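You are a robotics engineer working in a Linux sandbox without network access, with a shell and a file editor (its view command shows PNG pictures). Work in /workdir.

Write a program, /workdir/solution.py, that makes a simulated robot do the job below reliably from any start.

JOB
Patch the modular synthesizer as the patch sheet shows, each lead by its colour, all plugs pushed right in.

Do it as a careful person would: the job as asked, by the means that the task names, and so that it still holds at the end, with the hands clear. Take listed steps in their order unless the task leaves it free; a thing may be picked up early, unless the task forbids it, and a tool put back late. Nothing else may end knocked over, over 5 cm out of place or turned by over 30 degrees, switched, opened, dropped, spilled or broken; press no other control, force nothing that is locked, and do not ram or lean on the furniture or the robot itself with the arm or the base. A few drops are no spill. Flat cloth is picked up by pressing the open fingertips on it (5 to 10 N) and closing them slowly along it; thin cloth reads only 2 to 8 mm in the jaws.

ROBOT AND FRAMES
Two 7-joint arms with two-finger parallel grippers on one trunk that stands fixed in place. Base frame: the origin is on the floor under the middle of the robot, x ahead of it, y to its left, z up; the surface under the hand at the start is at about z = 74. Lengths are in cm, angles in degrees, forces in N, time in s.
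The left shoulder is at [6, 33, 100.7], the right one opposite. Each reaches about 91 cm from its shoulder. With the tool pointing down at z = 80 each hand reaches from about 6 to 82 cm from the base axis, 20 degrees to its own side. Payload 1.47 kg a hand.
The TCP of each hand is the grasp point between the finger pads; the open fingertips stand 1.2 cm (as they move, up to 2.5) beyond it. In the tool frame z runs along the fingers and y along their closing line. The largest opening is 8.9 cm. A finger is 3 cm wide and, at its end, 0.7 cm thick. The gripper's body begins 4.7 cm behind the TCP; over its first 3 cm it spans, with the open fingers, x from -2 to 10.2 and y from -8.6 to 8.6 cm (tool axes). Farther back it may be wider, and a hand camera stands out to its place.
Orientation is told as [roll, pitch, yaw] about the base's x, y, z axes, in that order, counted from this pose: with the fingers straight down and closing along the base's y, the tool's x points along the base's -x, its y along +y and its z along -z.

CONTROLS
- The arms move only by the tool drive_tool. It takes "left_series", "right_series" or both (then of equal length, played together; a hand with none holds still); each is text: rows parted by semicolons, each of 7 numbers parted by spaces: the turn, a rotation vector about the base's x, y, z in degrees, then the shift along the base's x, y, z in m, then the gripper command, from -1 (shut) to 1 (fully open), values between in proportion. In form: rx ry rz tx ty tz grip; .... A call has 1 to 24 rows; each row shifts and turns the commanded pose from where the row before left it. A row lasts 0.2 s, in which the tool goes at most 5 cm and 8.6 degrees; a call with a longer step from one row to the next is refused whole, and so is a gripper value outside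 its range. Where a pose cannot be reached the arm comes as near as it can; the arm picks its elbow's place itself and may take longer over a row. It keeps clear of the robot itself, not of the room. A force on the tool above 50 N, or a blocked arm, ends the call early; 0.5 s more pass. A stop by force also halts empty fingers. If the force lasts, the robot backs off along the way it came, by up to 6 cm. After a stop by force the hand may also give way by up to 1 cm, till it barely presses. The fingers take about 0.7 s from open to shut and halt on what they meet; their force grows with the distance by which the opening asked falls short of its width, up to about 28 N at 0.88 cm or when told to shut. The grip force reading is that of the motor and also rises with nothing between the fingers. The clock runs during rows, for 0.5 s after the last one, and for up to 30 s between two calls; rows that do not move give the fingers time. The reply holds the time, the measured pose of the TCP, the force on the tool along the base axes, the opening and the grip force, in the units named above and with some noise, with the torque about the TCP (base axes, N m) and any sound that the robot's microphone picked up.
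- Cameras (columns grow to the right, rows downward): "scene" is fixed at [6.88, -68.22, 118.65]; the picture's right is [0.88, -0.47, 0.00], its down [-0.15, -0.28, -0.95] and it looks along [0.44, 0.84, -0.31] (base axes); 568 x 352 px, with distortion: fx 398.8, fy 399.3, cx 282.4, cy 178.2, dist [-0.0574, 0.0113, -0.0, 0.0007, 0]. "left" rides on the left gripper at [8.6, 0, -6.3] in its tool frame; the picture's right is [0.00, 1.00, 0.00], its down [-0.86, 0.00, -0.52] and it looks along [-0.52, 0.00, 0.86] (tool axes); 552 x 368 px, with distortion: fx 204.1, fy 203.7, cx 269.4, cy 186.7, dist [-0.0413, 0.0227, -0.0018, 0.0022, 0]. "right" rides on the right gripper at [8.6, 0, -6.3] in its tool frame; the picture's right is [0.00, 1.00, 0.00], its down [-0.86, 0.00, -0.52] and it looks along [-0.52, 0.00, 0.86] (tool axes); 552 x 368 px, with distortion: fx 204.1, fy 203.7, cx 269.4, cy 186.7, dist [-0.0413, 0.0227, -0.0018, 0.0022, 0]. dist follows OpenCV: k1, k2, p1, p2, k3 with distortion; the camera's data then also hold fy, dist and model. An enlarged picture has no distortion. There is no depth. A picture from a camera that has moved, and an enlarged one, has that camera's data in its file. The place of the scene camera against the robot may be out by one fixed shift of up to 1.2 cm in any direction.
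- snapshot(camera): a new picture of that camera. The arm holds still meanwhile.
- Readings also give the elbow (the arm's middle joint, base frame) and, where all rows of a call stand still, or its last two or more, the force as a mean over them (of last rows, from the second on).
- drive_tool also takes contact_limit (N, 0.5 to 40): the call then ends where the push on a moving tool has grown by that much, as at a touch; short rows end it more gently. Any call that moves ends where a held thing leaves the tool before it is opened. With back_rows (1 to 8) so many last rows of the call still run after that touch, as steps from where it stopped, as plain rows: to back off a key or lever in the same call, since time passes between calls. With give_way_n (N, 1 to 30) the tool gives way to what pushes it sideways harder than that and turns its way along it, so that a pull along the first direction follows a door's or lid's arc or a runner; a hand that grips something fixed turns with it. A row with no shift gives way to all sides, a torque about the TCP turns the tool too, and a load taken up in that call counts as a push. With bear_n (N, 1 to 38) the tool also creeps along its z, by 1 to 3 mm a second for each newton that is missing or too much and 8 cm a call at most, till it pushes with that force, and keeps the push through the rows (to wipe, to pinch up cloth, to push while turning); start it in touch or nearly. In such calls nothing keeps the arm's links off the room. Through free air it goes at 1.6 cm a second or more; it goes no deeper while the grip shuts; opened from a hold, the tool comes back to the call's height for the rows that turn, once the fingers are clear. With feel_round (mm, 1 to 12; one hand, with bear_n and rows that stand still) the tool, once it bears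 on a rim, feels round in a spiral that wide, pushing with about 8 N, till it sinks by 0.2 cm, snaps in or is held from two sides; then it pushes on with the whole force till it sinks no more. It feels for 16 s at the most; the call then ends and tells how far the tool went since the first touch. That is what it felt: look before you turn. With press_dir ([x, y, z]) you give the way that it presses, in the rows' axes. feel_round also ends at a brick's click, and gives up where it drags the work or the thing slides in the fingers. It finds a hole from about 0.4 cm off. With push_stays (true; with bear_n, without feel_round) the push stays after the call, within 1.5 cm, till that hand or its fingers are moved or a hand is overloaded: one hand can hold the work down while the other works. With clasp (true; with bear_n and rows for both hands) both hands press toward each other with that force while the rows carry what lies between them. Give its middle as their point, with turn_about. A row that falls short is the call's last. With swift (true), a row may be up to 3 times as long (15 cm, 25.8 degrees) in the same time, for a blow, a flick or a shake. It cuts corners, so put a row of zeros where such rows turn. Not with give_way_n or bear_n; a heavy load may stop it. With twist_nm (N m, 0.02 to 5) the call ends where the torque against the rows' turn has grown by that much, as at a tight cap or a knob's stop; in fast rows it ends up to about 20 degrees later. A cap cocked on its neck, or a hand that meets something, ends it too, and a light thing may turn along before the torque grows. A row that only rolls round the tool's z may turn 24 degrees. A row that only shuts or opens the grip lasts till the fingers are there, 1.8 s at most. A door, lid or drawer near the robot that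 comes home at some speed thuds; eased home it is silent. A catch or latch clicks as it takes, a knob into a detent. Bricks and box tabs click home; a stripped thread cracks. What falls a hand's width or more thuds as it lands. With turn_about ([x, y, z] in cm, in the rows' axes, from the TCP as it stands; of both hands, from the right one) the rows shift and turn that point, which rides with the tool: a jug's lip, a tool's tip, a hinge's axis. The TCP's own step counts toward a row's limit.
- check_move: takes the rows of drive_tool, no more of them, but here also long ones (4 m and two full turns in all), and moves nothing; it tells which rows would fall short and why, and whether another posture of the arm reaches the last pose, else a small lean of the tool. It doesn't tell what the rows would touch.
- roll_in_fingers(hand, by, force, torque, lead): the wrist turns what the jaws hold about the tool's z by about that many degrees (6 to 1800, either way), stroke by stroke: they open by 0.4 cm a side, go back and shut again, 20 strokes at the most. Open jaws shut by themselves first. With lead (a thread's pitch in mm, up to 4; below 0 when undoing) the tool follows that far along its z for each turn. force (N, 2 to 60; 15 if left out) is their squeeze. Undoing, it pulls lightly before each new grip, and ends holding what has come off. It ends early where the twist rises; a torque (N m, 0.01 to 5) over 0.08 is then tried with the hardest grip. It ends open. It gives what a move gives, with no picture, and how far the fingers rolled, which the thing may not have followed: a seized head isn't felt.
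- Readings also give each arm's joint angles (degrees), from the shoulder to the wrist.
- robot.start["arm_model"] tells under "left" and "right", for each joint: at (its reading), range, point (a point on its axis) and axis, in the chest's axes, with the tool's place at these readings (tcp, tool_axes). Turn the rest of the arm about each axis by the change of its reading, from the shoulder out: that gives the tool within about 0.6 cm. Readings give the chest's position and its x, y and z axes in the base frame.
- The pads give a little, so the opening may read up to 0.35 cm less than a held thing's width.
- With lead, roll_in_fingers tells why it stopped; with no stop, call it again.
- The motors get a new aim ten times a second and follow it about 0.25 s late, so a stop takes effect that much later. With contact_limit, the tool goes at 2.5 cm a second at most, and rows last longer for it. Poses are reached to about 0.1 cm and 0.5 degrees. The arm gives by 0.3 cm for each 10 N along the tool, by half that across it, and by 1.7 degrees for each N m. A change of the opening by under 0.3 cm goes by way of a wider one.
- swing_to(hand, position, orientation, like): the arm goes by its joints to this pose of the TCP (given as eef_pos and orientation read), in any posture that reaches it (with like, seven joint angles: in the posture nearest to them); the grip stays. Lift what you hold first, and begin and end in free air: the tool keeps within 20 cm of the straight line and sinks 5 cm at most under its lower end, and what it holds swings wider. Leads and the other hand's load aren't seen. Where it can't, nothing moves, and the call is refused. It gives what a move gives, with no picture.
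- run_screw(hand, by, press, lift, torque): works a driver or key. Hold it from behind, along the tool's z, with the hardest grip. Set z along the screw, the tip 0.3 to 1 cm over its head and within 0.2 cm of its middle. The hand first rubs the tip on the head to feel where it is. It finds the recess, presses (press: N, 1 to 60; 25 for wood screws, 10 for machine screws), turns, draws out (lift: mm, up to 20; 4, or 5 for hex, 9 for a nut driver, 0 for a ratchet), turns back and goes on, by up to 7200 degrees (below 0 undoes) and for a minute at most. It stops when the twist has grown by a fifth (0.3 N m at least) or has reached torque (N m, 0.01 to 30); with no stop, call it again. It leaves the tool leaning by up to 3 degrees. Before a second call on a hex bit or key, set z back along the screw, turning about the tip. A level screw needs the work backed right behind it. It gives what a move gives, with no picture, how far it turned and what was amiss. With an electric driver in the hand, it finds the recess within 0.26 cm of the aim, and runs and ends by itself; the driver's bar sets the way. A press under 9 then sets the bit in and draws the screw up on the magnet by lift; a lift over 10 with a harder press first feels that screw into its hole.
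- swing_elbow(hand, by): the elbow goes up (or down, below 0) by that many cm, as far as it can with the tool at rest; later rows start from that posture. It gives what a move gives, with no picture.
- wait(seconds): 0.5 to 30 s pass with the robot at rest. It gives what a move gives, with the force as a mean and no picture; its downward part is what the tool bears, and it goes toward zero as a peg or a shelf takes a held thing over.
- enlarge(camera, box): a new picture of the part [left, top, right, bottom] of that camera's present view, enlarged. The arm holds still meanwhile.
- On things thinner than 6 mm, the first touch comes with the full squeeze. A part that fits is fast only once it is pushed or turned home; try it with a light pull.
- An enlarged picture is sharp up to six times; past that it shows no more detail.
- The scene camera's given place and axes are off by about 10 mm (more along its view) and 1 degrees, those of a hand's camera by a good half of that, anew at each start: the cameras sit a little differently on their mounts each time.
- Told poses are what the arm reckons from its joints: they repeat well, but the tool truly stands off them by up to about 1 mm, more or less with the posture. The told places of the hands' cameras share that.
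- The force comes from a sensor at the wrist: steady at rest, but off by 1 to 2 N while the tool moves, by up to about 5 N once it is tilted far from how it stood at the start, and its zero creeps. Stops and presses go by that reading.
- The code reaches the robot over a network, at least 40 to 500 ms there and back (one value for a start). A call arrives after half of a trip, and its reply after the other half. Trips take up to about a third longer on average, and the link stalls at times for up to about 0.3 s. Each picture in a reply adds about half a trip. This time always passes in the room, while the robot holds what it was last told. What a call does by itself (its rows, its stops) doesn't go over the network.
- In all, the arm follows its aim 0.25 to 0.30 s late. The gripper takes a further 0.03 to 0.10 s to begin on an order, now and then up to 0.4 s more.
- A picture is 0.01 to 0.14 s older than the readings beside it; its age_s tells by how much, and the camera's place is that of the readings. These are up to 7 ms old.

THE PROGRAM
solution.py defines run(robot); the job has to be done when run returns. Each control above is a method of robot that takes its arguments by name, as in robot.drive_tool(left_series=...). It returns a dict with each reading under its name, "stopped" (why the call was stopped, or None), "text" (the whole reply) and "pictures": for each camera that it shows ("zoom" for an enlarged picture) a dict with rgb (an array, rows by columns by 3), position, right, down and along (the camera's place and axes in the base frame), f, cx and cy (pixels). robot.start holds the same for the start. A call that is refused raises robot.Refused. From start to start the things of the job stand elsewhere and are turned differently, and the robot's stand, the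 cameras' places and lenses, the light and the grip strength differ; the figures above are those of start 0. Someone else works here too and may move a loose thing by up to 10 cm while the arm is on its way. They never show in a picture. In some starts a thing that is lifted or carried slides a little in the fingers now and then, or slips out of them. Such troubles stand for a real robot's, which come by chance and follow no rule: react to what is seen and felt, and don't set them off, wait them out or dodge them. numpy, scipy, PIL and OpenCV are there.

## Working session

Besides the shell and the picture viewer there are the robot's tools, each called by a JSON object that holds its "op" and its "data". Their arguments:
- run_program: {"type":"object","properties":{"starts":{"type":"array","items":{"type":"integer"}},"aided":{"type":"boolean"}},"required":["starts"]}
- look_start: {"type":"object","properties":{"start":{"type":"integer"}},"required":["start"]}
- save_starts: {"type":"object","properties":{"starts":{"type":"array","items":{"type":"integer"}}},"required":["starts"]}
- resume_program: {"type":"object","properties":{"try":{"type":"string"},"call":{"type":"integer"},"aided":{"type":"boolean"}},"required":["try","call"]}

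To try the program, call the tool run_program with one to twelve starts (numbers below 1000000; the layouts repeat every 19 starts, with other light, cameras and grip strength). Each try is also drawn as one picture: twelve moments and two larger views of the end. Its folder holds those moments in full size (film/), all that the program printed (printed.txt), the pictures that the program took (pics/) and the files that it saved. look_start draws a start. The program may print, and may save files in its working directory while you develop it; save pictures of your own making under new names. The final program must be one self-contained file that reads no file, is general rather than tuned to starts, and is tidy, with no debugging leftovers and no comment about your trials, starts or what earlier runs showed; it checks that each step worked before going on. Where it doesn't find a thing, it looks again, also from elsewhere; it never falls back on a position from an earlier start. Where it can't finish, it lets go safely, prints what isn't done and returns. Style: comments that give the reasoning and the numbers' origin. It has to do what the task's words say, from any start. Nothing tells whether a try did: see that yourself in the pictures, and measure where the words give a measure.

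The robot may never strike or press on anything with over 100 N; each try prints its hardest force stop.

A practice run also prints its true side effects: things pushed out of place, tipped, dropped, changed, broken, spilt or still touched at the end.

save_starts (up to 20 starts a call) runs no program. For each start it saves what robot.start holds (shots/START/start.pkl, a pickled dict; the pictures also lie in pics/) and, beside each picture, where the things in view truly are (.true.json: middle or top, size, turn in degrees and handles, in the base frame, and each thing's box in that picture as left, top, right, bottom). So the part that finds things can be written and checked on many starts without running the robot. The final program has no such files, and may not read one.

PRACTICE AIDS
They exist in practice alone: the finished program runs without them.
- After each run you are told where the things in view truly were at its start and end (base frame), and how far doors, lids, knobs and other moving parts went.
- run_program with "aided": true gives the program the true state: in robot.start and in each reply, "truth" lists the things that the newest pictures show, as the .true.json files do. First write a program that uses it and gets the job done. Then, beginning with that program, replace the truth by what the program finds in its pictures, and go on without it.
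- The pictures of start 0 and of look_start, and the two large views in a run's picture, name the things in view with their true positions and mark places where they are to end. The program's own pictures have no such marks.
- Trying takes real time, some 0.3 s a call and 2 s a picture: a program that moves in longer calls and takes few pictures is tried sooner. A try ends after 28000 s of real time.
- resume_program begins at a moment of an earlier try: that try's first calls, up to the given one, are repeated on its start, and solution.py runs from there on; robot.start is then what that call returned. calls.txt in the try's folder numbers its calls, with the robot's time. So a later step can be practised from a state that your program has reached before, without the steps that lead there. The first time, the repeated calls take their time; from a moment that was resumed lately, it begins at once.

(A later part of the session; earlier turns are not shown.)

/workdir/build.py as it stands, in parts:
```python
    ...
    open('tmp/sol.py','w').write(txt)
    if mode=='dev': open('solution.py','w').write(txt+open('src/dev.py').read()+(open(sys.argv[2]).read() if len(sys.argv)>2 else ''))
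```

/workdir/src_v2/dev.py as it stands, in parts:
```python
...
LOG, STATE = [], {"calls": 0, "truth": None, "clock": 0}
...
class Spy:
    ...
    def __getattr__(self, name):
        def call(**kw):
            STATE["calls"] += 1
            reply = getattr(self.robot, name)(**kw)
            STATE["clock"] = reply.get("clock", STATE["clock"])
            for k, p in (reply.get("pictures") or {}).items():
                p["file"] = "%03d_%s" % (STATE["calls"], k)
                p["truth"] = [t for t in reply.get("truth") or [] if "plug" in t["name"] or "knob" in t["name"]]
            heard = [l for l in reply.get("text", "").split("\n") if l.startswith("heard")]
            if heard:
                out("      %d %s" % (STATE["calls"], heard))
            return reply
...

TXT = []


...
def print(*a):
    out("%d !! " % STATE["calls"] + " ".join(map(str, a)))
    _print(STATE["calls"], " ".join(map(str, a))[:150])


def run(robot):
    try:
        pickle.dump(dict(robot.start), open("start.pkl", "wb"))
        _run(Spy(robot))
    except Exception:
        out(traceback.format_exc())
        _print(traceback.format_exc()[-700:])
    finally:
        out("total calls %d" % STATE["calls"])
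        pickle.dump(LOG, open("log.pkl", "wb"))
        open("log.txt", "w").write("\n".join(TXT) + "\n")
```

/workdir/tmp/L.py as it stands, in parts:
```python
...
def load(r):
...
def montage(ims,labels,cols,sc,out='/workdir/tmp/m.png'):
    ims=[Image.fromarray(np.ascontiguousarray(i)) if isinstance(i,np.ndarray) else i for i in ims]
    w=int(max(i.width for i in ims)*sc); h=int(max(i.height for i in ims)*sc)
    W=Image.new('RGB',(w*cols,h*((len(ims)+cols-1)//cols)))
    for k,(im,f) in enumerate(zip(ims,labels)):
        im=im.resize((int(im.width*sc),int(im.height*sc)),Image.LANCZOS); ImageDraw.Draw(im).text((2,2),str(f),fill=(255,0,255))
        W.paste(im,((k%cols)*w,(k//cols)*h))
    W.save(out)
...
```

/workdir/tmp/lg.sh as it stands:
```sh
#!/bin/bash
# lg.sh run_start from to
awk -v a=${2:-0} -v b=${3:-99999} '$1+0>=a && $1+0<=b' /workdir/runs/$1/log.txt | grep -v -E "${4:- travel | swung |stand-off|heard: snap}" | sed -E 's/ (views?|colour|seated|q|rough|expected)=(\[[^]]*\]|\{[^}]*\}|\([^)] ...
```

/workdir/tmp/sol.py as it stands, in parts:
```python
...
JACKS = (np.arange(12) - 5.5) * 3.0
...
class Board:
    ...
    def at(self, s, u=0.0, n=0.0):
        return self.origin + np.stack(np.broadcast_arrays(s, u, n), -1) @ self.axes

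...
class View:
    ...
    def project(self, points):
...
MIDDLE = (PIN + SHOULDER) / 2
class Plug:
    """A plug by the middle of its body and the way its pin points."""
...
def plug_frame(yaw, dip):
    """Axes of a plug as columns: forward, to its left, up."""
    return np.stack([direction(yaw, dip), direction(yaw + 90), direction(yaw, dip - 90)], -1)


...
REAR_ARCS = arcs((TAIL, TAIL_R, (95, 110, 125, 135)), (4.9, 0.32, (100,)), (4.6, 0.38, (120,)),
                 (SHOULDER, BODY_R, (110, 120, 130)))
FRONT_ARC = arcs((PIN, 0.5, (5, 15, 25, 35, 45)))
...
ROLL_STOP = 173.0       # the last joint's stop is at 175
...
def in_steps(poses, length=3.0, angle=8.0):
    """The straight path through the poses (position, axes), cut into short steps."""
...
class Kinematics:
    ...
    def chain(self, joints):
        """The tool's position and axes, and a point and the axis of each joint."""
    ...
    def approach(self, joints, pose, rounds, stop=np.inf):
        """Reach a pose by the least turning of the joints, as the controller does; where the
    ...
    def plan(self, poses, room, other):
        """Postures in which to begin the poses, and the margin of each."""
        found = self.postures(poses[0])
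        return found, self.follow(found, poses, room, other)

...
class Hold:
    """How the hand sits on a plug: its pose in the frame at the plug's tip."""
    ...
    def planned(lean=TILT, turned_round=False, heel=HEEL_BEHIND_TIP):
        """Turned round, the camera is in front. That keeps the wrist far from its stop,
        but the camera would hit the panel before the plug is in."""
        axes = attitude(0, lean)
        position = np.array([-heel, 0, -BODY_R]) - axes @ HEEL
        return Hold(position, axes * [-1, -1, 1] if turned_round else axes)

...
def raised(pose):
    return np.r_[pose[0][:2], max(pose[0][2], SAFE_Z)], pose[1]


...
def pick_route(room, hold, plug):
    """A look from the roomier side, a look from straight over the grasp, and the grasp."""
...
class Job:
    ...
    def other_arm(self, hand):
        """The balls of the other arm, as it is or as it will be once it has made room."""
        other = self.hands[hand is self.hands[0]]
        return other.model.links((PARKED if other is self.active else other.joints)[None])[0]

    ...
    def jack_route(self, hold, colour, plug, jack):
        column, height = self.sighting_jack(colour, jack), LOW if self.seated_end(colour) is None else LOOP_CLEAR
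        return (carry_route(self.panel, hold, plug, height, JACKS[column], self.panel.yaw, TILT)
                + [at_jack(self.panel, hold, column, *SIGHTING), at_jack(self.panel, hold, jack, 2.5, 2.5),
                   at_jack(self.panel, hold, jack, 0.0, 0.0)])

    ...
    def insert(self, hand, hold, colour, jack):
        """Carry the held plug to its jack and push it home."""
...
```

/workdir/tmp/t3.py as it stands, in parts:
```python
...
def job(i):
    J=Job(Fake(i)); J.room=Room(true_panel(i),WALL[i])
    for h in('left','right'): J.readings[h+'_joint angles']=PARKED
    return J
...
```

```bash
cd /workdir; W=260 tmp/lg.sh 026_start3 225 335 'xxxx'; echo; sed -n 236,246p runs/026_start3/calls.txt | cut -c1-260
```

```text
225 t411 swung n=1 aim=[ 0.01 2.17 17.49 110.28 2.29 81.35 -168.46] off=[ 3.39 -0.17 -3.39 0.12 0.11 -0.05 -0.34]
231 t418 survey point=[ 41.52 -19.75 74.42] plugs=[(43.38 -24.13 74.52 y5.8 d1.5 s0.89) (41.69 -19.90 74.52 y6.4 d0.9 s0.89)] TRUE [ 41.8 -19.82 74.5 ] y7 d0 [ 43.5 -24.12 74.5 ] y7 d0
231 t418 choice side=right jack=6 plug=(41.69 -19.90 74.52 y6.4 d0.9 s0.89) crowd=0 merit=8.73
231 t418 travel side=right margin=2.50 direct=-99.00 joints=[ 18.4 -35.5 -12. 150.8 -8.8 56.2 -172.9]
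234 t429 swung n=1 aim=[-24.57 -64.45 51.92 151.1 49.38 60.89 170.39] off=[-2.73 -2.95 0.88 -0.5 2.72 2.91 -2.29]
238 t433 fit plug=(41.77 -19.88 74.54 y6.4 d1.2 s0.78) TRUE [ 41.8 -19.82 74.5 ] y7 d0 [ 43.5 -24.12 74.5 ] y7 d0
238 t433 travel side=right margin=2.85 direct=-99.00 joints=[-19.8 -39.2 60.3 167.4 60. 24.3 159.8]
240 t437 swung n=1 aim=[-23.97 -65.24 51.99 151.78 49.89 60.27 170.46] off=[ 0.27 0.14 0.11 -0.08 -0.19 -0.27 0.24]
243 !! Setback: the arm fell short.
244 t447 travel side=right margin=3.00 direct=-0.63 joints=[-19.4 -66. 43.1 157.7 44.3 59.5 167.7]
247 t458 swung n=1 aim=[ -2.03 2.9 16.73 109.42 1.39 81.64 -171.17] off=[-1.57 0. 1.77 0.08 -0.29 -0.14 0.17]
253 t464 survey point=[ 42.53 -22.01 74.52] plugs=[(43.39 -24.13 74.48 y6.3 d1.3 s0.90) (41.66 -19.92 74.52 y6.6 d0.6 s0.89)] TRUE [ 41.8 -19.82 74.5 ] y7 d0 [ 43.5 -24.12 74.5 ] y7 d0
253 t464 choice side=right jack=6 plug=(41.66 -19.92 74.52 y6.6 d0.6 s0.89) crowd=0 merit=8.73
253 t464 travel side=right margin=2.49 direct=-99.00 joints=[ 20.2 -33.9 -17.7 148.7 -11.3 56.3 -175.4]
256 t476 swung n=1 aim=[-24.17 -64.78 51.75 151.49 49.51 60.72 170.2 ] off=[-2.23 -2.02 0.85 -0.59 1.89 2.28 -1.7 ]
260 t481 fit plug=(41.76 -19.89 74.56 y6.4 d1.5 s0.78) TRUE [ 41.8 -19.82 74.5 ] y7 d0 [ 43.5 -24.12 74.5 ] y7 d0
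260 t481 travel side=right margin=2.86 direct=-99.00 joints=[-18.5 -38.5 59.5 168.1 60.6 22.8 159.4]
262 t485 swung n=1 aim=[-23.95 -65.29 51.96 151.82 49.89 60.31 170.46] off=[-0.15 -0.11 0.14 -0.22 0.11 0.09 -0.16]
266 t489 fit plug=(41.82 -19.90 74.50 y6.4 d1.2 s0.78) TRUE [ 41.8 -19.82 74.5 ] y7 d0 [ 43.5 -24.12 74.5 ] y7 d0
266 !! Setback: the blue plug does not lie as it seemed.
267 t497 travel side=right margin=3.00 direct=-1.56 joints=[-18.4 -65.2 40. 159.6 41.5 57.8 166.3]
270 t507 swung n=1 aim=[ -2.03 2.88 16.72 109.43 1.39 81.63 -171.18] off=[ 1.73 -0.08 -1.62 0.17 -0.09 -0.23 -0.02]
276 t513 survey point=[ 42.53 -22.02 74.5 ] plugs=[(41.69 -19.90 74.47 y6.3 d0.8 s0.90) (43.40 -24.12 74.49 y6.2 d0.8 s0.89)] TRUE [ 41.8 -19.82 74.5 ] y7 d0 [ 43.5 -24.12 74.5 ] y7 d0
276 t513 choice side=None jack=6 plug=(43.40 -24.12 74.49 y6.2 d0.8 s0.89) crowd=0 merit=-14.45
276 t513 choice side=None jack=9 plug=(43.40 -24.12 74.49 y6.2 d0.8 s0.89) crowd=0 merit=-4.55
276 t513 choice side=right jack=9 plug=(41.69 -19.90 74.47 y6.3 d0.8 s0.90) crowd=0 merit=7.74
276 t513 travel side=right margin=2.87 direct=-99.00 joints=[ 20.2 -34. -17.6 148.7 -11.2 56.4 -175.3]
279 t525 swung n=1 aim=[-24.54 -64.57 51.96 151.16 49.45 60.85 170.46] off=[-2.86 -2.93 1.14 -0.46 3.05 2.85 -2.16]
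283 t530 fit plug=(41.81 -19.89 74.52 y6.4 d1.1 s0.78) TRUE [ 41.8 -19.82 74.5 ] y7 d0 [ 43.5 -24.12 74.5 ] y7 d0
283 t530 travel side=right margin=2.82 direct=-99.00 joints=[-19. -38.1 59.8 167.8 59.3 22.7 160.5]
285 t534 swung n=1 aim=[-24.03 -65.17 52. 151.76 49.89 60.22 170.44] off=[ 0.03 0.17 0.2 -0.06 -0.09 -0.32 0.16]
288 !! Setback: the arm fell short.
289 t544 travel side=right margin=3.00 direct=-0.41 joints=[-19.6 -66.4 43.4 157.9 44.6 59.6 167.4]
292 t554 swung n=1 aim=[ -2.03 2.93 16.74 109.38 1.38 81.64 -171.16] off=[-0.07 0.17 0.16 -0.08 -0.08 -0.04 -0.14]
298 t560 survey point=[ 42.55 -22.01 74.48] plugs=[(43.41 -24.12 74.48 y6.1 d1.9 s0.90) (41.70 -19.89 74.48 y6.6 d0.9 s0.90)] TRUE [ 41.8 -19.82 74.5 ] y7 d0 [ 43.5 -24.12 74.5 ] y7 d0
298 t560 choice side=None jack=6 plug=(43.41 -24.12 74.48 y6.1 d1.9 s0.90) crowd=0 merit=-14.43
298 t560 choice side=None jack=9 plug=(43.41 -24.12 74.48 y6.1 d1.9 s0.90) crowd=0 merit=-4.53
298 t560 choice side=right jack=9 plug=(41.70 -19.89 74.48 y6.6 d0.9 s0.90) crowd=0 merit=7.75
298 t560 travel side=right margin=2.79 direct=-99.00 joints=[ 19.8 -34.1 -17.4 148.8 -11.1 56.5 -175.3]
301 t573 swung n=1 aim=[-24.48 -64.35 51.83 151.14 49.34 60.82 170.21] off=[-2.02 -2.05 0.87 -0.44 1.96 2.18 -1.71]
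305 t578 fit plug=(41.84 -19.91 74.48 y6.4 d0.8 s0.78) TRUE [ 41.8 -19.82 74.5 ] y7 d0 [ 43.5 -24.12 74.5 ] y7 d0
305 t578 travel side=right margin=2.78 direct=-99.00 joints=[-19.5 -38.2 59.8 167.4 59.8 23.4 159.4]
307 t582 swung n=1 aim=[-24.03 -65.07 51.96 151.77 49.86 60.14 170.32] off=[-1.57 -1.63 0.54 -0.37 1.44 1.66 -1.02]
311 t586 fit plug=(41.80 -19.90 74.55 y6.4 d1.4 s0.77) TRUE [ 41.8 -19.82 74.5 ] y7 d0 [ 43.5 -24.12 74.5 ] y7 d0
311 !! Setback: the blue plug does not lie as it seemed.
312 t594 travel side=right margin=3.00 direct=-1.85 joints=[-18.3 -64.6 39.4 159.6 41.5 57.4 166.4]
315 t604 swung n=1 aim=[ -2.03 2.95 16.75 109.36 1.38 81.64 -171.15] off=[ 0.63 0.05 -0.75 -0.06 0.12 0.16 0.05]
321 t610 survey point=[ 42.55 -22. 74.48] plugs=[(43.38 -24.13 74.52 y6.1 d0.6 s0.90) (41.70 -19.89 74.52 y7.0 d1.0 s0.89)] TRUE [ 41.8 -19.82 74.5 ] y7 d0 [ 43.5 -24.12 74.5 ] y7 d0
321 t610 choice side=right jack=6 plug=(41.70 -19.89 74.52 y7.0 d1.0 s0.89) crowd=0 merit=8.73
321 t610 travel side=right margin=2.24 direct=-99.00 joints=[ 19.4 -33.9 -16.9 149.1 -10.9 56. -175.7]
324 t622 swung n=1 aim=[-24.37 -64.02 51.61 151.13 49.15 60.8 169.81] off=[-0.93 -0.78 0.39 -0.13 0.85 0.9 -0.81]
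328 t627 fit plug=(41.80 -19.90 74.50 y6.5 d0.7 s0.78) TRUE [ 41.8 -19.82 74.5 ] y7 d0 [ 43.5 -24.12 74.5 ] y7 d0
328 t627 travel side=right margin=2.78 direct=2.24 joints=[-21.4 -39.8 61.4 167. 61. 25.3 157.9]
332 t634 fit plug=(41.77 -19.92 74.56 y6.4 d1.2 s0.78) TRUE [ 41.8 -19.82 74.5 ] y7 d0 [ 43.5 -24.12 74.5 ] y7 d0
332 !! Setback: the blue plug does not lie as it seemed.
333 t641 travel side=right margin=3.00 direct=-1.15 joints=[-17.1 -63.6 38.8 159.4 39.9 56.8 167.2]

236 431.4 s enlarge
237 433.4 s drive_tool
238 433.8 s enlarge
239 435.9 s drive_tool
240 437.3 s swing_to
241 438.9 s drive_tool
242 439.3 s enlarge
243 441.3 s drive_tool
244 447.3 s drive_tool
245 448.6 s drive_tool
246 453.1 s swing_to
```

```bash
cd /workdir; for x in "026_start4 72 86" "026_start7 345 360" "026_start12 250 270" "026_start14 205 224"; do set -- $x; echo == $1; W=200 tmp/lg.sh $1 $2 $3 'xxxx'; done
```

```text
== 026_start4
73 t118 press trace=..0.98:1,1,7 1.06:2,1,10 1.45:1,0,7 1.46:3,1,13 1.47:4,1,17 snapped=True rest=[-1.97 -0.7 3.54]
80 t125 press trace=1.04:0,0,0 1.04:2,1,4 1.02:3,1,9 1.03:5,2,14 snapped=True rest=[0.04 0.47 4.59]
82 !! Setback: the arm fell short.
83 !! Setback: the arm fell short.
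86 t139 swung n=1 aim=[ -12. -45. 12. 122. 9. 102. -120.] off=[ 3.6 0.5 -1.7 0.2 -1.3 -0.4 1.9]
86 t139 travel side=left margin=3.00 direct=-99.00 joints=[ -9.8 -44.8 10.9 122.1 8.3 101.7 -118.8]
== 026_start7
351 t533 press trace=1.09:0,0,0 1.09:1,1,4 1.11:1,2,9 1.11:3,2,15 snapped=True rest=[-2.06 0.76 2.48]
353 !! Setback: the arm fell short.
353 t539 travel side=right margin=3.00 direct=-4.51 joints=[ 24.8 64.7 37.9 26.3 146.6 -94.2 45.3]
354 !! Setback: the arm fell short.
354 t540 travel side=right margin=3.00 direct=-3.61 joints=[ 24.6 63.7 39.1 26.4 145.7 -95.1 45.6]
355 !! Setback: the arm fell short.
355 t541 travel side=right margin=3.00 direct=-3.94 joints=[ 24.2 62.3 39.3 27.3 146. -95.4 45.9]
356 !! Setback: the arm fell short.
356 t542 travel side=right margin=3.00 direct=-3.36 joints=[ 24.2 61.8 39.2 27.3 146.2 -95.8 45.9]
== 026_start12
256 t367 press trace=..1.27:0,0,0 1.28:2,0,5 1.27:3,1,9 1.28:3,1,12 1.39:2,1,15 snapped=True rest=[-1.49 0.39 4.79]
258 !! Setback: the arm fell short.
259 !! Setback in getting clear: the arm fell short.
260 !! Setback in getting clear: the arm fell short.
261 !! Setback: the arm fell short.
262 !! Setback in getting clear: the arm fell short.
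263 !! Setback: the arm fell short.
264 !! Setback: the arm fell short.
265 !! Setback: the arm fell short.
266 !! Setback: the arm fell short.
267 !! Setback: the arm fell short.
270 t386 swung n=1 aim=[ -12. -45. 12. 122. 9. 102. -120.] off=[ 3.3 0.5 -1.4 0. -1.3 -0.4 2. ]
270 t386 travel side=left margin=3.00 direct=-99.00 joints=[ -8.4 -44.7 10.3 122.2 7.6 101.5 -118. ]
== 026_start14
205 t327 press trace=..1.07:0,-0,6 1.19:-0,0,9 1.42:-0,-1,7 1.62:-1,-0,10 1.65:-1,0,15 snapped=True rest=[ 0.58 -0.78 2. ]
212 t335 press trace=1.07:0,0,0 1.06:-1,0,8 1.07:-3,0,14 1.09:-3,1,18 snapped=True rest=[-0.34 0.23 4.9 ]
214 !! Setback: the arm fell short.
215 !! Setback in getting clear: the arm fell short.
216 !! Setback in getting clear: the arm fell short.
217 !! Setback: the arm fell short.
218 !! Setback: the arm fell short.
219 !! Setback: the arm fell short.
220 !! Setback: the arm fell short.
221 !! Setback: the arm fell short.
```

```bash
cd /workdir; for x in "026_start4 40 72" "026_start7 315 345" "026_start12 215 250" "026_start14 170 200"; do set -- $x; echo == $1; W=200 tmp/lg.sh $1 $2 $3 'heard|stand-off|in hand' | grep -E "travel|swung|choice|grasp"; grep -E "grasp" runs/$1/log.txt | awk -v a=$2 -v b=$3 '$1>=a&&$1<=b' | sed 's/.*q=//'; done; ls runs/026_start4; cat runs/026_start4/printed.txt | head
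```

```text
== 026_start4
40 t66 swung n=1 aim=[ 15.9 8.77 7.56 109.69 1.51 41.74 172.73] off=[ 2.2 0.13 -2.36 -0.39 0.49 0.36 -0.53]
42 t67 travel side=right margin=2.93 direct=-99.00 joints=[ 18. 8.6 5.3 110. 2.3 41.4 172.1]
44 t75 swung n=1 aim=[ 38.77 30.46 15.62 80.86 -29.87 53.61 -124.91] off=[-0.87 0.24 1.28 -0.16 -1.03 0.29 0.51]
52 t86 grasp touched=True sunk=-0.02 flat=True opening=1.08 off=[-0. 0. 0.01]
[  44.6   62.6   12.5   60.5  -38.1   43.8 -118.2]
== 026_start7
315 t484 swung n=1 aim=[ -9.2 12.63 47.18 102.82 155.42 -47.66 34.75] off=[ 1.8 -0.33 -2.08 -0.12 0.68 0.16 -0.65]
323 t493 grasp touched=True sunk=-0.03 flat=True opening=1.08 off=[-0.09 -0.03 0.03]
[  7.7  30.3  21.5 114.5 130.  -19.6  55.2]
== 026_start12
216 t320 swung n=1 aim=[ 26.56 16.11 11.75 99.94 -11.44 45.35 -158.9 ] off=[-2.76 0.19 3.15 -0.04 -1.46 0.05 1. ]
218 t320 travel side=right margin=3.00 direct=2.76 joints=[ 23.8 16.3 14.9 99.9 -13. 45.4 -157.8]
226 t332 grasp touched=True sunk=-0.04 flat=True opening=1.08 off=[ 0.03 -0.02 0.05]
[  43.2   37.9    4.7  106.8  -34.4   14.1 -136.7]
== 026_start14
172 t276 choice side=left jack=4 plug=(41.53 -1.74 74.56 y-87.3 d-0.1 s0.93) crowd=0 merit=-0.94
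172 t276 travel side=left margin=3.00 direct=-99.00 joints=[ 16.2 5.6 37.1 113.9 -10.9 56.6 -129. ]
176 t284 swung n=1 aim=[ 17.84 5.14 15.52 110.01 -157.15 -52.68 -66.17] off=[ 1.96 -0.14 -2.32 0.29 0.55 -0.02 -0.73]
184 t294 grasp touched=True sunk=-0.02 flat=True opening=1.06 off=[0.01 0.07 0.03]
[  20.7   36.5   11.3  104.4 -152.2  -29.8  -80.7]
calls.txt
film
film.png
log.pkl
log.txt
pics
printed.txt
solution.py
start.pkl
82 Setback: the arm fell short.
83 Setback: the arm fell short.
425 in: 8 worst 0.18
425 All plugs are right in.
```

```bash
cd /workdir; cat tmp/t3.py | head -30; cat tmp/L.py | head -40; python3 - <<'E'
import pickle,numpy as np,sys
sys.path.insert(0,'tmp')
np.set_printoptions(precision=1,suppress=True,linewidth=200)
s=pickle.load(open('runs/026_start3/start.pkl','rb'))
print(np.array(s['arm_model']['right']['range']))
E
grep -h -o "joints=\[[^]]*\]\| q=\[[^]]*\]" runs/0[12]*/log.txt | tr -d 'jointsq=[]' | awk '{print $4}' | sort -n | awk '{a[NR]=$1} END{print NR, a[1],a[5],a[10],a[20], a[int(NR*0.9)], a[NR-60],a[NR-40],a[NR-20],a[NR]}'
```

```text
import sys,time,pickle; sys.path.insert(0,'tmp')
import sol; from sol import *; from truth import things; from t1 import true_panel
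sol.note=lambda *a,**k:None
WALL=[64,58.7,49,49,53.6,48.8,54.3,64,59,64,58.7,48.9,59,48.9,48.9,54,53.5,48.5,58.5]
PATCH={'yellow':[1,5],'red':[3,4],'blue':[6,9],'green':[8,10]}
class Fake:
    def __init__(s,i): s.start=pickle.load(open(f'shots/{i}/start.pkl','rb'))
def job(i):
    J=Job(Fake(i)); J.room=Room(true_panel(i),WALL[i])
    for h in('left','right'): J.readings[h+'_joint angles']=PARKED
    return J
def rate(J,c,p,j):
    hold=Hold.planned(); r=pick_route(J.room,hold,p)+J.jack_route(hold,c,p,j); hc=J.room.hand_clearance(r)
    return '%s%s'%tuple('%.0f'%m if (m:=J.margin(h,r))>0.3 else '-' for h in J.hands) if hc>=0.2 else 'xx'
if __name__=='__main__':
  for i in range(19):
    J=job(i); T=J.panel; s='%2d'%i; t=time.time()
    for c in COLOURS:
        tr=sorted([x for x in things(i) if x['name']==c+' mini plug'],key=lambda x:-x['centre'][1]); s+=' |'+c[0]
        for x in tr:
            p=Plug(np.r_[(np.array(x['centre'])-0.2*direction(x['yaw']+90))[:2],TABLE+BODY_R],x['yaw']+90,0); s+=' '+rate(J,c,p,PATCH[c][0])
        for j in PATCH[c]: J.seated[j]=c
    J.room.seated={1:'yellow'}; s+=' |B'
    for yaw in (40,70,100): s+=' '+rate(J,'yellow',Plug(T.over_table(-27,12,0.535),T.yaw+yaw,0),5)
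    J.room.seated={1:'yellow',5:'yellow',8:'green'}; s+=' |'
    for yaw in (-40,-70,-100): s+=' '+rate(J,'green',Plug(T.over_table(24,11,0.535),T.yaw+yaw,0),10)
    print(s,round(time.time()-t,1))
import sys,glob,pickle,os; sys.path.insert(0,'/workdir/tmp')
from sol import *
from PIL import Image, ImageDraw
np.set_printoptions(precision=2,suppress=True,linewidth=170)
def rundir(r):
    r,_,k=str(r).partition('.')
    return sorted(glob.glob(f'/workdir/runs/{int(r):03d}_start'+(k or '*')))[0]
def files(r):
    d=rundir(r); calls=[int(l.split()[0]) for l in open(d+'/calls.txt') if l.split()[-1] in('enlarge','snapshot')]
    fs=[f for f in sorted(glob.glob(d+'/pics/*.png'),key=lambda f:int(os.path.basename(f).split('_')[0])) if '/000_' not in f]
    if len(fs)<len(calls):      # resumed: the program counts its calls from the moment of resuming
        last=int(open(d+'/calls.txt').readlines()[-1].split()[0]); off={'015':155,'016':107,'017':182}.get(os.path.basename(d)[:3])
        if off is None: off=last-int([l for l in open(d+'/log.txt') if l.startswith('total calls')][0].split()[-1])
        calls=[c-off for c in calls[len(calls)-len(fs):]]
    return dict(zip(calls,fs))
def load(r):
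    F=files(r); L=pickle.load(open(rundir(r)+'/log.pkl','rb'))
    def back(v):
        if isinstance(v,list): return [back(x) for x in v]
        if isinstance(v,dict) and 'view' in v:
            p=dict(v['view']); p['rgb']=np.array(Image.open(F[int(p['file'].split('_')[0])]).convert('RGB')); w=View(p); w.eye,w.axes=v['eye'],v['axes']; return w
        if isinstance(v,dict) and 'plug' in v: return Plug(*v['plug'])
        if isinstance(v,dict) and 'board' in v:
            b=Board([0,0,0],0,0); b.__dict__.update(v['board']); return b
        return v
    return [(t,c,{k:back(v) for k,v in kw.items()}) for t,c,kw in L]
def montage(ims,labels,cols,sc,out='/workdir/tmp/m.png'):
    ims=[Image.fromarray(np.ascontiguousarray(i)) if isinstance(i,np.ndarray) else i for i in ims]
    w=int(max(i.width for i in ims)*sc); h=int(max(i.height for i in ims)*sc)
    W=Image.new('RGB',(w*cols,h*((len(ims)+cols-1)//cols)))
    for k,(im,f) in enumerate(zip(ims,labels)):
        im=im.resize((int(im.width*sc),int(im.height*sc)),Image.LANCZOS); ImageDraw.Draw(im).text((2,2),str(f),fill=(255,0,255))
        W.paste(im,((k%cols)*w,(k//cols)*h))
    W.save(out)
if __name__=='__main__':   # L.py cols scale run:call,call ...
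    if os.path.exists('/workdir/tmp/m.png'): os.remove('/workdir/tmp/m.png')
    ims=[];lab=[]
    for a in sys.argv[3:]:
        r,cs=a.split(':'); F=files(r)
        for c in cs.split(','): ims.append(Image.open(F[int(c)]).convert('RGB')); lab.append(f'{r}:{c}')
[[-175.  175.]
 [-116.  118.]
 [-175.  175.]
 [  -3.  181.]
 [-175.  175.]
 [ -95.  178.]
 [-175.  175.]]
789 26.3 27.3 55. 62.6 151.8 158.8 159.6 167.1 177.2
```

```bash
cd /workdir; python3 - <<'E'
p='src/dev.py'; t=open(p).read()
t=t.replace('''            STATE["clock"] = reply.get("clock", STATE["clock"])
''','''            STATE["clock"] = reply.get("clock", STATE["clock"])
            CALLS.append((STATE["calls"], name, kw, {k: v for k, v in reply.items() if k not in ("pictures", "truth")}))
''')
t=t.replace('TXT = []\n','TXT, CALLS = [], []\n')
t=t.replace('''        pickle.dump(LOG, open("log.pkl", "wb"))
''','''        pickle.dump(LOG, open("log.pkl", "wb"))
        pickle.dump(CALLS, open("calls.pkl", "wb"))
''')
open(p,'w').write(t)
E
cat tmp/mkres.py; cat tmp/b2.py; python3 build.py lib; python3 - <<'E'
import sys; sys.path.insert(0,'tmp')
from t3 import *
np.set_printoptions(precision=1,suppress=True,linewidth=200)
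J=job(3); h=J.hands[1]; hold=Hold.planned(); p=Plug([41.77,-19.88,74.54],6.4,0)
r=pick_route(J.room,hold,p); 
q=np.array([[-23.97,-65.24,51.99,151.78,49.89,60.27,170.46]])
print(h.model.pose(q[0])[0], raised(r[0])[0], [x[0] for x in r])
for pose in in_steps([raised(r[0])]+r):
    q,miss=h.model.approach(q,pose,3,ROLL_STOP); print(pose[0],q[0],miss.round(2), np.linalg.norm(h.model.chain(q)[2][0,5]-h.model.shoulder).round(1))
print(h.model.pose(np.array([-19.8,-39.2,60.3,167.4,60.,24.3,159.8]))[0])
for hh in J.hands:
    P,m=hh.model.plan([raised(r[0])]+r+J.jack_route(hold,'blue',p,6),J.room,J.other_arm(hh))
    for a,b in zip(P,m):
        if b>-1: print(hh.side,a,round(b,1))
E
```

```text
# mkres.py run.start call body.py : dev build whose _run rebuilds the Job as it was at that call, then runs body(job)
import sys,base64,subprocess; sys.path.insert(0,'/workdir/tmp')
from L import *
r,call=sys.argv[1],int(sys.argv[2]); k=int(rundir(r).split('start')[-1])
if k<19: d=pickle.load(open(f'/workdir/shots/{k}/start.pkl','rb'))
else: d=pickle.load(open(rundir(r)+'/start.pkl','rb'))
d={a:b for a,b in d.items() if a!='truth'}
for p in d['pictures'].values(): p['rgb']=p['rgb'].shape; p.pop('truth',None)
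S=dict(mount={},seated={},last={},active=None)
for t,c,kw in pickle.load(open(rundir(r)+'/log.pkl','rb')):
    if t=='survey' and c>call and 'next' not in S: S['next']=1; S['seated']=kw['seated']; S['last'][kw['colour']]=np.mean([p['plug'][0] for p in kw['plugs']],0) if kw['plugs'] else None
    if t=='calibrated':
        S['mount'][kw['side']]=kw['mount']
        if c<=call or 'panel' not in S: S['panel']=(kw['origin'],kw['yaw']); S['wall']=kw['wall']
    if c<=call and t=='panel moved': S['panel']=(np.r_[kw['origin'][:2],JACK_Z],kw['yaw'])
    if c<=call and t=='travel': S['active']=kw['side']
blob=base64.b64encode(pickle.dumps((d,S))).decode()
open('/workdir/tmp/x_res.py','w').write(f'''
import base64
def _run(robot):
    d,S=pickle.loads(base64.b64decode("{blob}"))
    for p in d['pictures'].values(): p['rgb']=np.zeros(p['rgb'],np.uint8)
    now=robot.start; robot.start=d
    J=Job(robot); J.readings.update(now); J.room=Room(Board(*S['panel'],TILT),S['wall']); J.room.seated=dict(S['seated'])
    J.patch={{'yellow':[1,5],'red':[3,4],'blue':[6,9],'green':[8,10]}}; J.last_seen={{c:v for c,v in S['last'].items() if v is not None}}
    for h in J.hands:
        h.grip=-1.0 if h.reading('opening')<1.4 else 2*READY_OPENING/FULL_OPENING-1
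        if h.side in S['mount']: h.mount,h.calibrated=S['mount'][h.side],True
        if h.side==S['active']: J.active=h
    body(J)
'''+open(sys.argv[3]).read())
subprocess.run('cd /workdir && python3 build.py dev tmp/x_res.py',shell=True); print(S['seated'],S['last'],S['active'])
def body(J):
    J.plug_lead('red')
    J.check()
    print(J.gaps)
[ 36.3 -13.9  98.2] [ 36.3 -14.   98.2] [array([ 36.3, -14. ,  88.1]), array([ 37. , -20.4,  85.1]), array([ 40.7, -20. ,  76.9])]
[ 36.3 -14.   98.2] [-24.  -65.2  52.  151.8  49.9  60.3 170.4] [0.] 28.4
[ 36.3 -14.   95.7] [-23.3 -64.5  55.7 154.5  53.3  56.5 169.9] [0.] 27.0
[ 36.3 -14.   93.2] [-22.9 -63.2  59.9 156.9  57.2  52.5 169.2] [0.] 25.8
[ 36.3 -14.   90.6] [-23.1 -61.1  64.6 158.7  61.5  48.1 168.1] [0.] 24.9
[ 36.3 -14.   88.1] [-24.  -58.4  70.  160.1  66.4  43.3 166.6] [0.] 24.2
[ 36.6 -16.1  87.1] [-24.8 -56.6  69.9 162.6  68.8  40.8 162.1] [0.] 22.9
[ 36.8 -18.3  86.1] [-26.1 -54.4  69.9 164.7  71.5  38.1 157.1] [0.] 21.8
[ 37.  -20.4  85.1] [-28.  -51.6  70.  166.4  74.5  35.2 151.4] [0.] 21.0
[ 38.3 -20.3  82.4] [-36.6 -42.8  79.8 163.5  83.   26.6 143.8] [0.] 22.5
[ 39.5 -20.1  79.6] [-49.6 -36.   92.8 159.2  93.4  19.7 133.2] [0.] 24.7
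[ 40.7 -20.   76.9] [-63.7 -36.5 105.8 154.2 104.9  18.8 122.4] [0.] 27.2
[ 37.2 -20.3  85.3]
right [-24.  -65.2  52.  151.8  49.9  60.3 170.4] 2.5
```

```bash
cd /workdir; W=220 tmp/lg.sh 026_start1 100 235; echo; W=250 tmp/lg.sh 026_start12 115 226
```

```text
103 t168 press trace=..0.71:-0,0,6 0.85:-2,2,10 1.17:-1,1,7 1.29:-1,1,11 1.29:-3,2,15 snapped=True rest=[-0.08 0.16 5.55]
110 t175 press trace=0.81:0,0,0 0.82:-1,1,6 0.83:-3,2,11 0.83:-3,2,15 snapped=True rest=[-0.02 -0.53 4.38]
118 t189 survey point=[43.75 22.79 74.41] plugs=[(42.15 18.67 74.57 y78.9 d-2.8 s0.76) (40.70 20.38 74.74 y103.5 d-0.2 s0.74)] TRUE [40.67 20.9 74.6 ] y-81 d4 [42.35 19.19 74.5 ] y-104 d0
118 t189 choice side=False jack=3 plug=(42.15 18.67 74.57 y78.9 d-2.8 s0.76) crowd=46 merit=8.60
118 t189 choice side=False jack=4 plug=(42.15 18.67 74.57 y78.9 d-2.8 s0.76) crowd=46 merit=8.30
118 t189 choice side=False jack=3 plug=(40.70 20.38 74.74 y103.5 d-0.2 s0.74) crowd=82 merit=-15.58
118 t189 choice side=False jack=4 plug=(40.70 20.38 74.74 y103.5 d-0.2 s0.74) crowd=82 merit=-18.88
118 t189 re-lay side=left whole=True piece=(42.15 18.67 74.53 y78.9 d0.0 s1.00) behind=3.00 tool=[ 1. -0. -0.] crowd=82 slide=-0.00 spot=(37.41 17.51 74.53 y34.4 d0.0 s1.00)
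123 !! Setback: the fingers came down on something.
132 t224 survey point=[41.43 19.53 74.66] plugs=[(40.65 20.39 74.72 y106.4 d2.4 s0.75) (42.34 18.87 74.66 y80.6 d2.6 s0.75)] TRUE [40.65 20.89 74.6 ] y-76 d2 [42.53 19.4 74.5 ] y-98 d0
132 t224 choice side=False jack=3 plug=(42.34 18.87 74.66 y80.6 d2.6 s0.75) crowd=55 merit=8.58
132 t224 choice side=False jack=4 plug=(42.34 18.87 74.66 y80.6 d2.6 s0.75) crowd=55 merit=8.28
132 t224 choice side=False jack=3 plug=(40.65 20.39 74.72 y106.4 d2.4 s0.75) crowd=93 merit=-15.79
132 t224 choice side=False jack=4 plug=(40.65 20.39 74.72 y106.4 d2.4 s0.75) crowd=93 merit=-19.09
132 t224 re-lay side=left whole=True piece=(42.34 18.87 74.53 y80.6 d0.0 s1.00) behind=3.00 tool=[ 1. -0. -0.] crowd=92 slide=-0.00 spot=(37.41 17.51 74.53 y34.4 d0.0 s1.00)
137 !! Setback: the fingers came down on something.
146 t261 survey point=[41.49 19.63 74.69] plugs=[(40.58 20.43 74.65 y108.5 d-0.4 s0.77) (42.37 18.94 74.56 y82.1 d-0.1 s0.76)] TRUE [40.54 20.89 74.6 ] y-74 d2 [42.52 19.5 74.5 ] y-97 d0
146 t261 choice side=False jack=4 plug=(40.58 20.43 74.65 y108.5 d-0.4 s0.77) crowd=105 merit=-19.17
146 t261 choice side=False jack=3 plug=(40.58 20.43 74.65 y108.5 d-0.4 s0.77) crowd=105 merit=-15.87
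146 t261 choice side=False jack=4 plug=(42.37 18.94 74.56 y82.1 d-0.1 s0.76) crowd=53 merit=8.27
146 t261 choice side=False jack=3 plug=(42.37 18.94 74.56 y82.1 d-0.1 s0.76) crowd=53 merit=8.57
146 t261 re-lay side=left whole=True piece=(42.37 18.94 74.53 y82.1 d0.0 s1.00) behind=3.00 tool=[ 1. -0. -0.] crowd=84 slide=-0.00 spot=(37.41 17.51 74.53 y34.4 d0.0 s1.00)
151 !! Setback: the fingers came down on something.
160 t300 survey point=[41.47 19.68 74.6 ] plugs=[(40.57 20.46 74.74 y110.4 d-12.3 s0.77) (42.38 18.96 74.60 y82.5 d-1.4 s0.75)] TRUE [40.54 20.99 74.6 ] y-74 d2 [42.52 19.5 74.5 ] y-97 d0
160 t300 choice side=False jack=4 plug=(40.57 20.46 74.74 y110.4 d-12.3 s0.77) crowd=131 merit=-19.19
160 t300 choice side=False jack=3 plug=(40.57 20.46 74.74 y110.4 d-12.3 s0.77) crowd=131 merit=-15.89
160 t300 choice side=False jack=4 plug=(42.38 18.96 74.60 y82.5 d-1.4 s0.75) crowd=55 merit=8.27
160 t300 choice side=False jack=3 plug=(42.38 18.96 74.60 y82.5 d-1.4 s0.75) crowd=55 merit=8.57
160 t300 re-lay side=left whole=True piece=(43.47 20.83 74.53 y76.8 d0.0 s1.00) behind=13.00 tool=[-1. 0. 0.] crowd=0 slide=5.24 spot=(37.41 17.51 74.53 y34.4 d0.0 s1.00)
165 t313 grasp touched=True sunk=-0.04 flat=True opening=0.27 off=[-0.03 -0.04 0.04]
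188 t386 survey point=[30.4 22.89 74.45] plugs=[(30.37 22.79 74.65 y102.0 d-6.8 s0.94) (33.77 18.11 74.49 y54.2 d1.8 s0.86)] TRUE [30.37 23.4 74.5 ] y-80 d0 [34.02 18.46 74.6 ] y-128 d4
188 t386 choice side=left jack=4 plug=(30.37 22.79 74.65 y102.0 d-6.8 s0.94) crowd=0 merit=-18.72
194 t394 fit plug=(30.43 22.84 74.59 y99.8 d0.1 s0.79) TRUE [30.37 23.4 74.5 ] y-80 d0 [34.02 18.46 74.6 ] y-128 d4
198 t401 grasp touched=True sunk=-0.01 flat=True opening=1.09 off=[ 0.01 -0.01 0.02]
203 t418 in hand plug=(46.40 4.64 86.28 y3.7 d22.7 s0.58) d=[ 0.17 -0.04 0.01] opening=1.09 TRUE [46.7 4.71 86.2 ] y-177 d23 [35.77 7.05 76.3 ] y50 d63
219 t433 press trace=..0.99:-0,1,7 1.21:-1,1,8 1.41:-0,-0,7 1.49:-2,1,12 1.52:-3,2,18 snapped=True rest=[-0.18 -0.94 5.06]
226 t440 press trace=1.07:0,0,0 1.06:-1,1,6 1.06:-2,2,10 1.06:-3,2,17 snapped=True rest=[ 1.25 -1.48 3.07]
234 t454 survey point=[37.25 12.4 74.28] plugs=[(36.69 6.29 75.92 y104.6 d42.1 s0.94)] TRUE [49.5 4.91 80.6 ] y-176 d24 [36.64 6.31 75.7 ] y73 d40
234 t454 choice side=left jack=3 plug=(36.69 6.29 75.92 y104.6 d42.1 s0.94) crowd=0 merit=-0.14

115 t165 press trace=0.89:0,0,0 0.89:-1,1,8 0.89:-1,2,16 snapped=True rest=[ 0.76 -0.46 -2.4 ]
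126 t188 survey point=[47.47 19.53 74.43] plugs=[(47.72 19.92 74.42 y32.6 d-1.1 s0.89) (49.09 15.58 74.41 y32.6 d-0.8 s0.82)] TRUE [47.83 19.99 74.5 ] y33 d0 [49.23 15.59 74.5 ] y33 d0
126 t188 choice side=left jack=4 plug=(49.09 15.58 74.41 y32.6 d-0.8 s0.82) crowd=3 merit=6.82
135 t201 fit plug=(49.19 15.68 74.39 y32.4 d0.0 s0.80) TRUE [47.83 19.99 74.5 ] y33 d0 [49.23 15.59 74.5 ] y33 d0
139 t208 grasp touched=True sunk=-0.22 flat=True opening=1.08 off=[-0.02 -0.08 0.24]
144 t220 in hand plug=(56.61 13.48 86.23 y-7.5 d19.3 s0.54) d=[ 0.02 -0.05 0.17] opening=1.08 TRUE [48.73 20.31 75.4 ] y68 d30 [56.5 13.61 86. ] y-2 d24
153 t228 press trace=..-0.44:0,0,0 -0.24:-0,-0,-0 0.04:-0,-0,-0 0.16:-0,0,3 0.18:-1,1,9 snapped=False rest=[ 0.23 -0.49 1.84]
156 t231 in hand plug=(56.43 13.39 86.41 y-8.5 d25.4 s0.51) d=[-0.16 -0.08 -0.14] opening=1.08 TRUE [50.05 21.81 75.2 ] y76 d25 [56.5 13.5 86.2] y0 d28
165 t240 press trace=..-0.56:0,0,0 -0.28:0,-1,0 -0.06:0,-0,0 -0.01:-0,0,6 0.03:-1,0,12 snapped=False rest=[ 0.68 -0.54 2.2 ]
172 t248 press trace=..-0.53:0,0,0 -0.29:-0,0,0 -0.05:-0,0,0 -0.02:-1,1,6 -0.01:-0,2,13 snapped=False rest=[ 0.59 -0.22 2.47]
178 t255 press trace=-0.52:0,0,0 -0.23:0,0,-0 -0.02:-0,0,1 -0.01:-0,1,7 snapped=False rest=[-0.01 0.08 0.81]
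185 t263 press trace=..-0.51:0,0,0 -0.28:-0,-0,0 -0.04:-0,0,1 -0.01:-1,1,7 0.01:-1,2,14 snapped=False rest=[ 0.44 -0.39 2.85]
191 t270 press trace=-0.50:0,0,0 -0.22:-0,-0,0 -0.03:0,-0,2 -0.01:-0,1,9 snapped=False rest=[ 0.27 -0.65 1.22]
192 !! Setback: the red plug does not find its jack.
206 t304 survey point=[50.58 15.84 74.21] plugs=[(47.49 20.01 74.52 y38.6 d-1.2 s0.92) (49.04 15.69 74.46 y34.7 d0.1 s0.91)] TRUE [47.64 20.07 74.5 ] y39 d0 [49.14 15.69 74.5 ] y35 d0
206 t304 choice side=right jack=4 plug=(49.04 15.69 74.46 y34.7 d0.1 s0.91) crowd=0 merit=7.08
218 t320 calibrated side=right n=4 mount=[ 0.25 0.35 0.64 -0.18 -0.26 -0.29] origin=[60.2 8.47 80.11] yaw=-7.11 wall=58.97
222 t325 fit plug=(49.22 15.82 74.42 y34.9 d0.3 s0.84) TRUE [47.64 20.07 74.5 ] y39 d0 [49.14 15.69 74.5 ] y35 d0
226 t332 grasp touched=True sunk=-0.04 flat=True opening=1.08 off=[ 0.03 -0.02 0.05]
```

```bash
cd /workdir; grep -E "^(1[4-9][0-9]) " runs/026_start12/log.txt | grep -E "stand-off|in hand" | cut -c1-330; grep calibrated runs/026_start12/log.txt; cat > tmp/ih.py <<'E'
import sys; sys.path.insert(0,'/workdir/tmp')
from L import *
ims=[];lab=[]
for a in sys.argv[1:]:
    r,cs=a.split(':'); cs=list(map(int,cs.split(',')))
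    for t,c,kw in load(r):
        if c in cs and t=='in hand':
            v=kw['view']; im=v.rgb.copy(); p=kw['plug']
            for arcs_ in (REAR_ARCS,FRONT_ARC):
                b,rr,an=arcs_[:,0],arcs_[:,1],np.radians(arcs_[:,2])
                P=p.middle+np.c_[MIDDLE-b,rr*np.sin(an),rr*np.cos(an)]@plug_frame(p.yaw,p.dip).T
                for x,y in v.project(P): cv2.circle(im,(int(x),int(y)),2,(0,255,255),-1)
            ims.append(im); lab.append(f'{r}:{c}')
        if c in cs and t=='stand-off':
            v=kw['view']; im=v.rgb.copy()
            for x,y in v.project(kw['seen'].at(JACKS)): cv2.circle(im,(int(x),int(y)),1,(0,255,255),-1)
            ims.append(im); lab.append(f'{r}:{c}')
montage(ims,lab,2,1.0)
E
python3 tmp/ih.py 26.12:144,147,156,159
```

```text
144 t220 in hand view=144_zoom colour=red expected=(56.60 13.51 86.27 y-7.0 d23.7 s1.00) plug=(56.61 13.48 86.23 y-7.5 d19.3 s0.54) d=[ 0.02 -0.05  0.17] opening=1.08 TRUE [48.73 20.31 75.4 ] y68 d30 [56.5  13.61 86.  ] y-2 d24
147 t223 stand-off view=147_zoom seen=B jack=4 d=[-0.02 -0.03  0.08]
156 t231 in hand view=156_zoom colour=red expected=(56.60 13.38 86.42 y-7.0 d24.1 s1.00) plug=(56.43 13.39 86.41 y-8.5 d25.4 s0.51) d=[-0.16 -0.08 -0.14] opening=1.08 TRUE [50.05 21.81 75.2 ] y76 d25 [56.5 13.5 86.2] y0 d28
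159 t235 stand-off view=159_zoom seen=B jack=4 d=[-0.   -0.    0.03]
20 t28 calibrated side=left n=4 mount=[ 0.43 -0.06  0.35  0.02  0.38  0.64] origin=[60.14  8.47 80.11] yaw=-7.09 wall=58.97
218 t320 calibrated side=right n=4 mount=[ 0.25  0.35  0.64 -0.18 -0.26 -0.29] origin=[60.2   8.47 80.11] yaw=-7.11 wall=58.97
```

View /workdir/tmp/m.png

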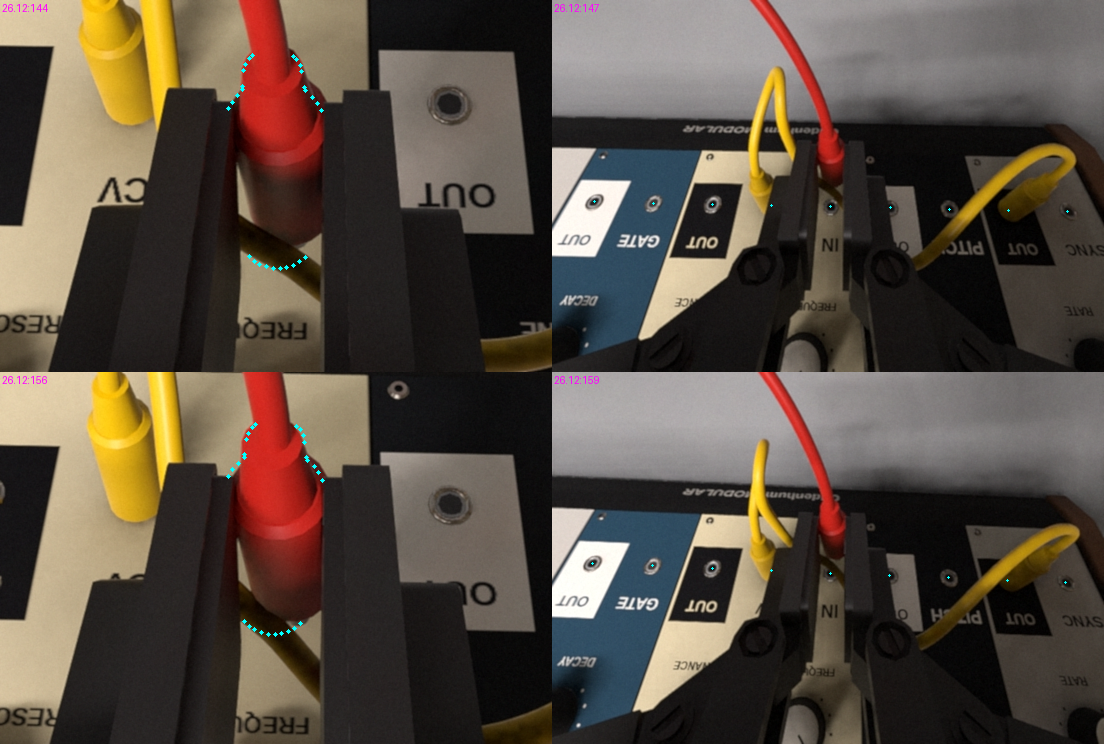

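```bash
cd /workdir; cat tmp/sv.py; python3 tmp/sv.py 26.1:118,160
```

```text
# sv.py run call[,call] : survey views + cloud
import sys; sys.path.insert(0,'/workdir/tmp')
from L import *
from leads import draw
ims=[];lab=[]
for a in sys.argv[1:]:
  r,cs=a.split(':')
  for t,c,kw in load(r):
    if t=='survey' and str(c) in cs.split(','):
        room=Room(kw['panel'],60); room.seated=kw['seated']; Ld=Leads(kw['views'],kw['point'],room); Ld.points=Ld.cells
        im=draw(Ld,kw['point'],np.concatenate([Ld.trace(kw['colour'],p) for p in kw['plugs']]+[np.zeros((0,3))]))
        ims+=[kw['views'][0].rgb[::-1,::-1],kw['views'][1].rgb[::-1,::-1],cv2.resize(im,(272,368),interpolation=cv2.INTER_AREA)]; lab+=[f'{r}:{c}']*3
montage(ims,lab,3,0.9)
```

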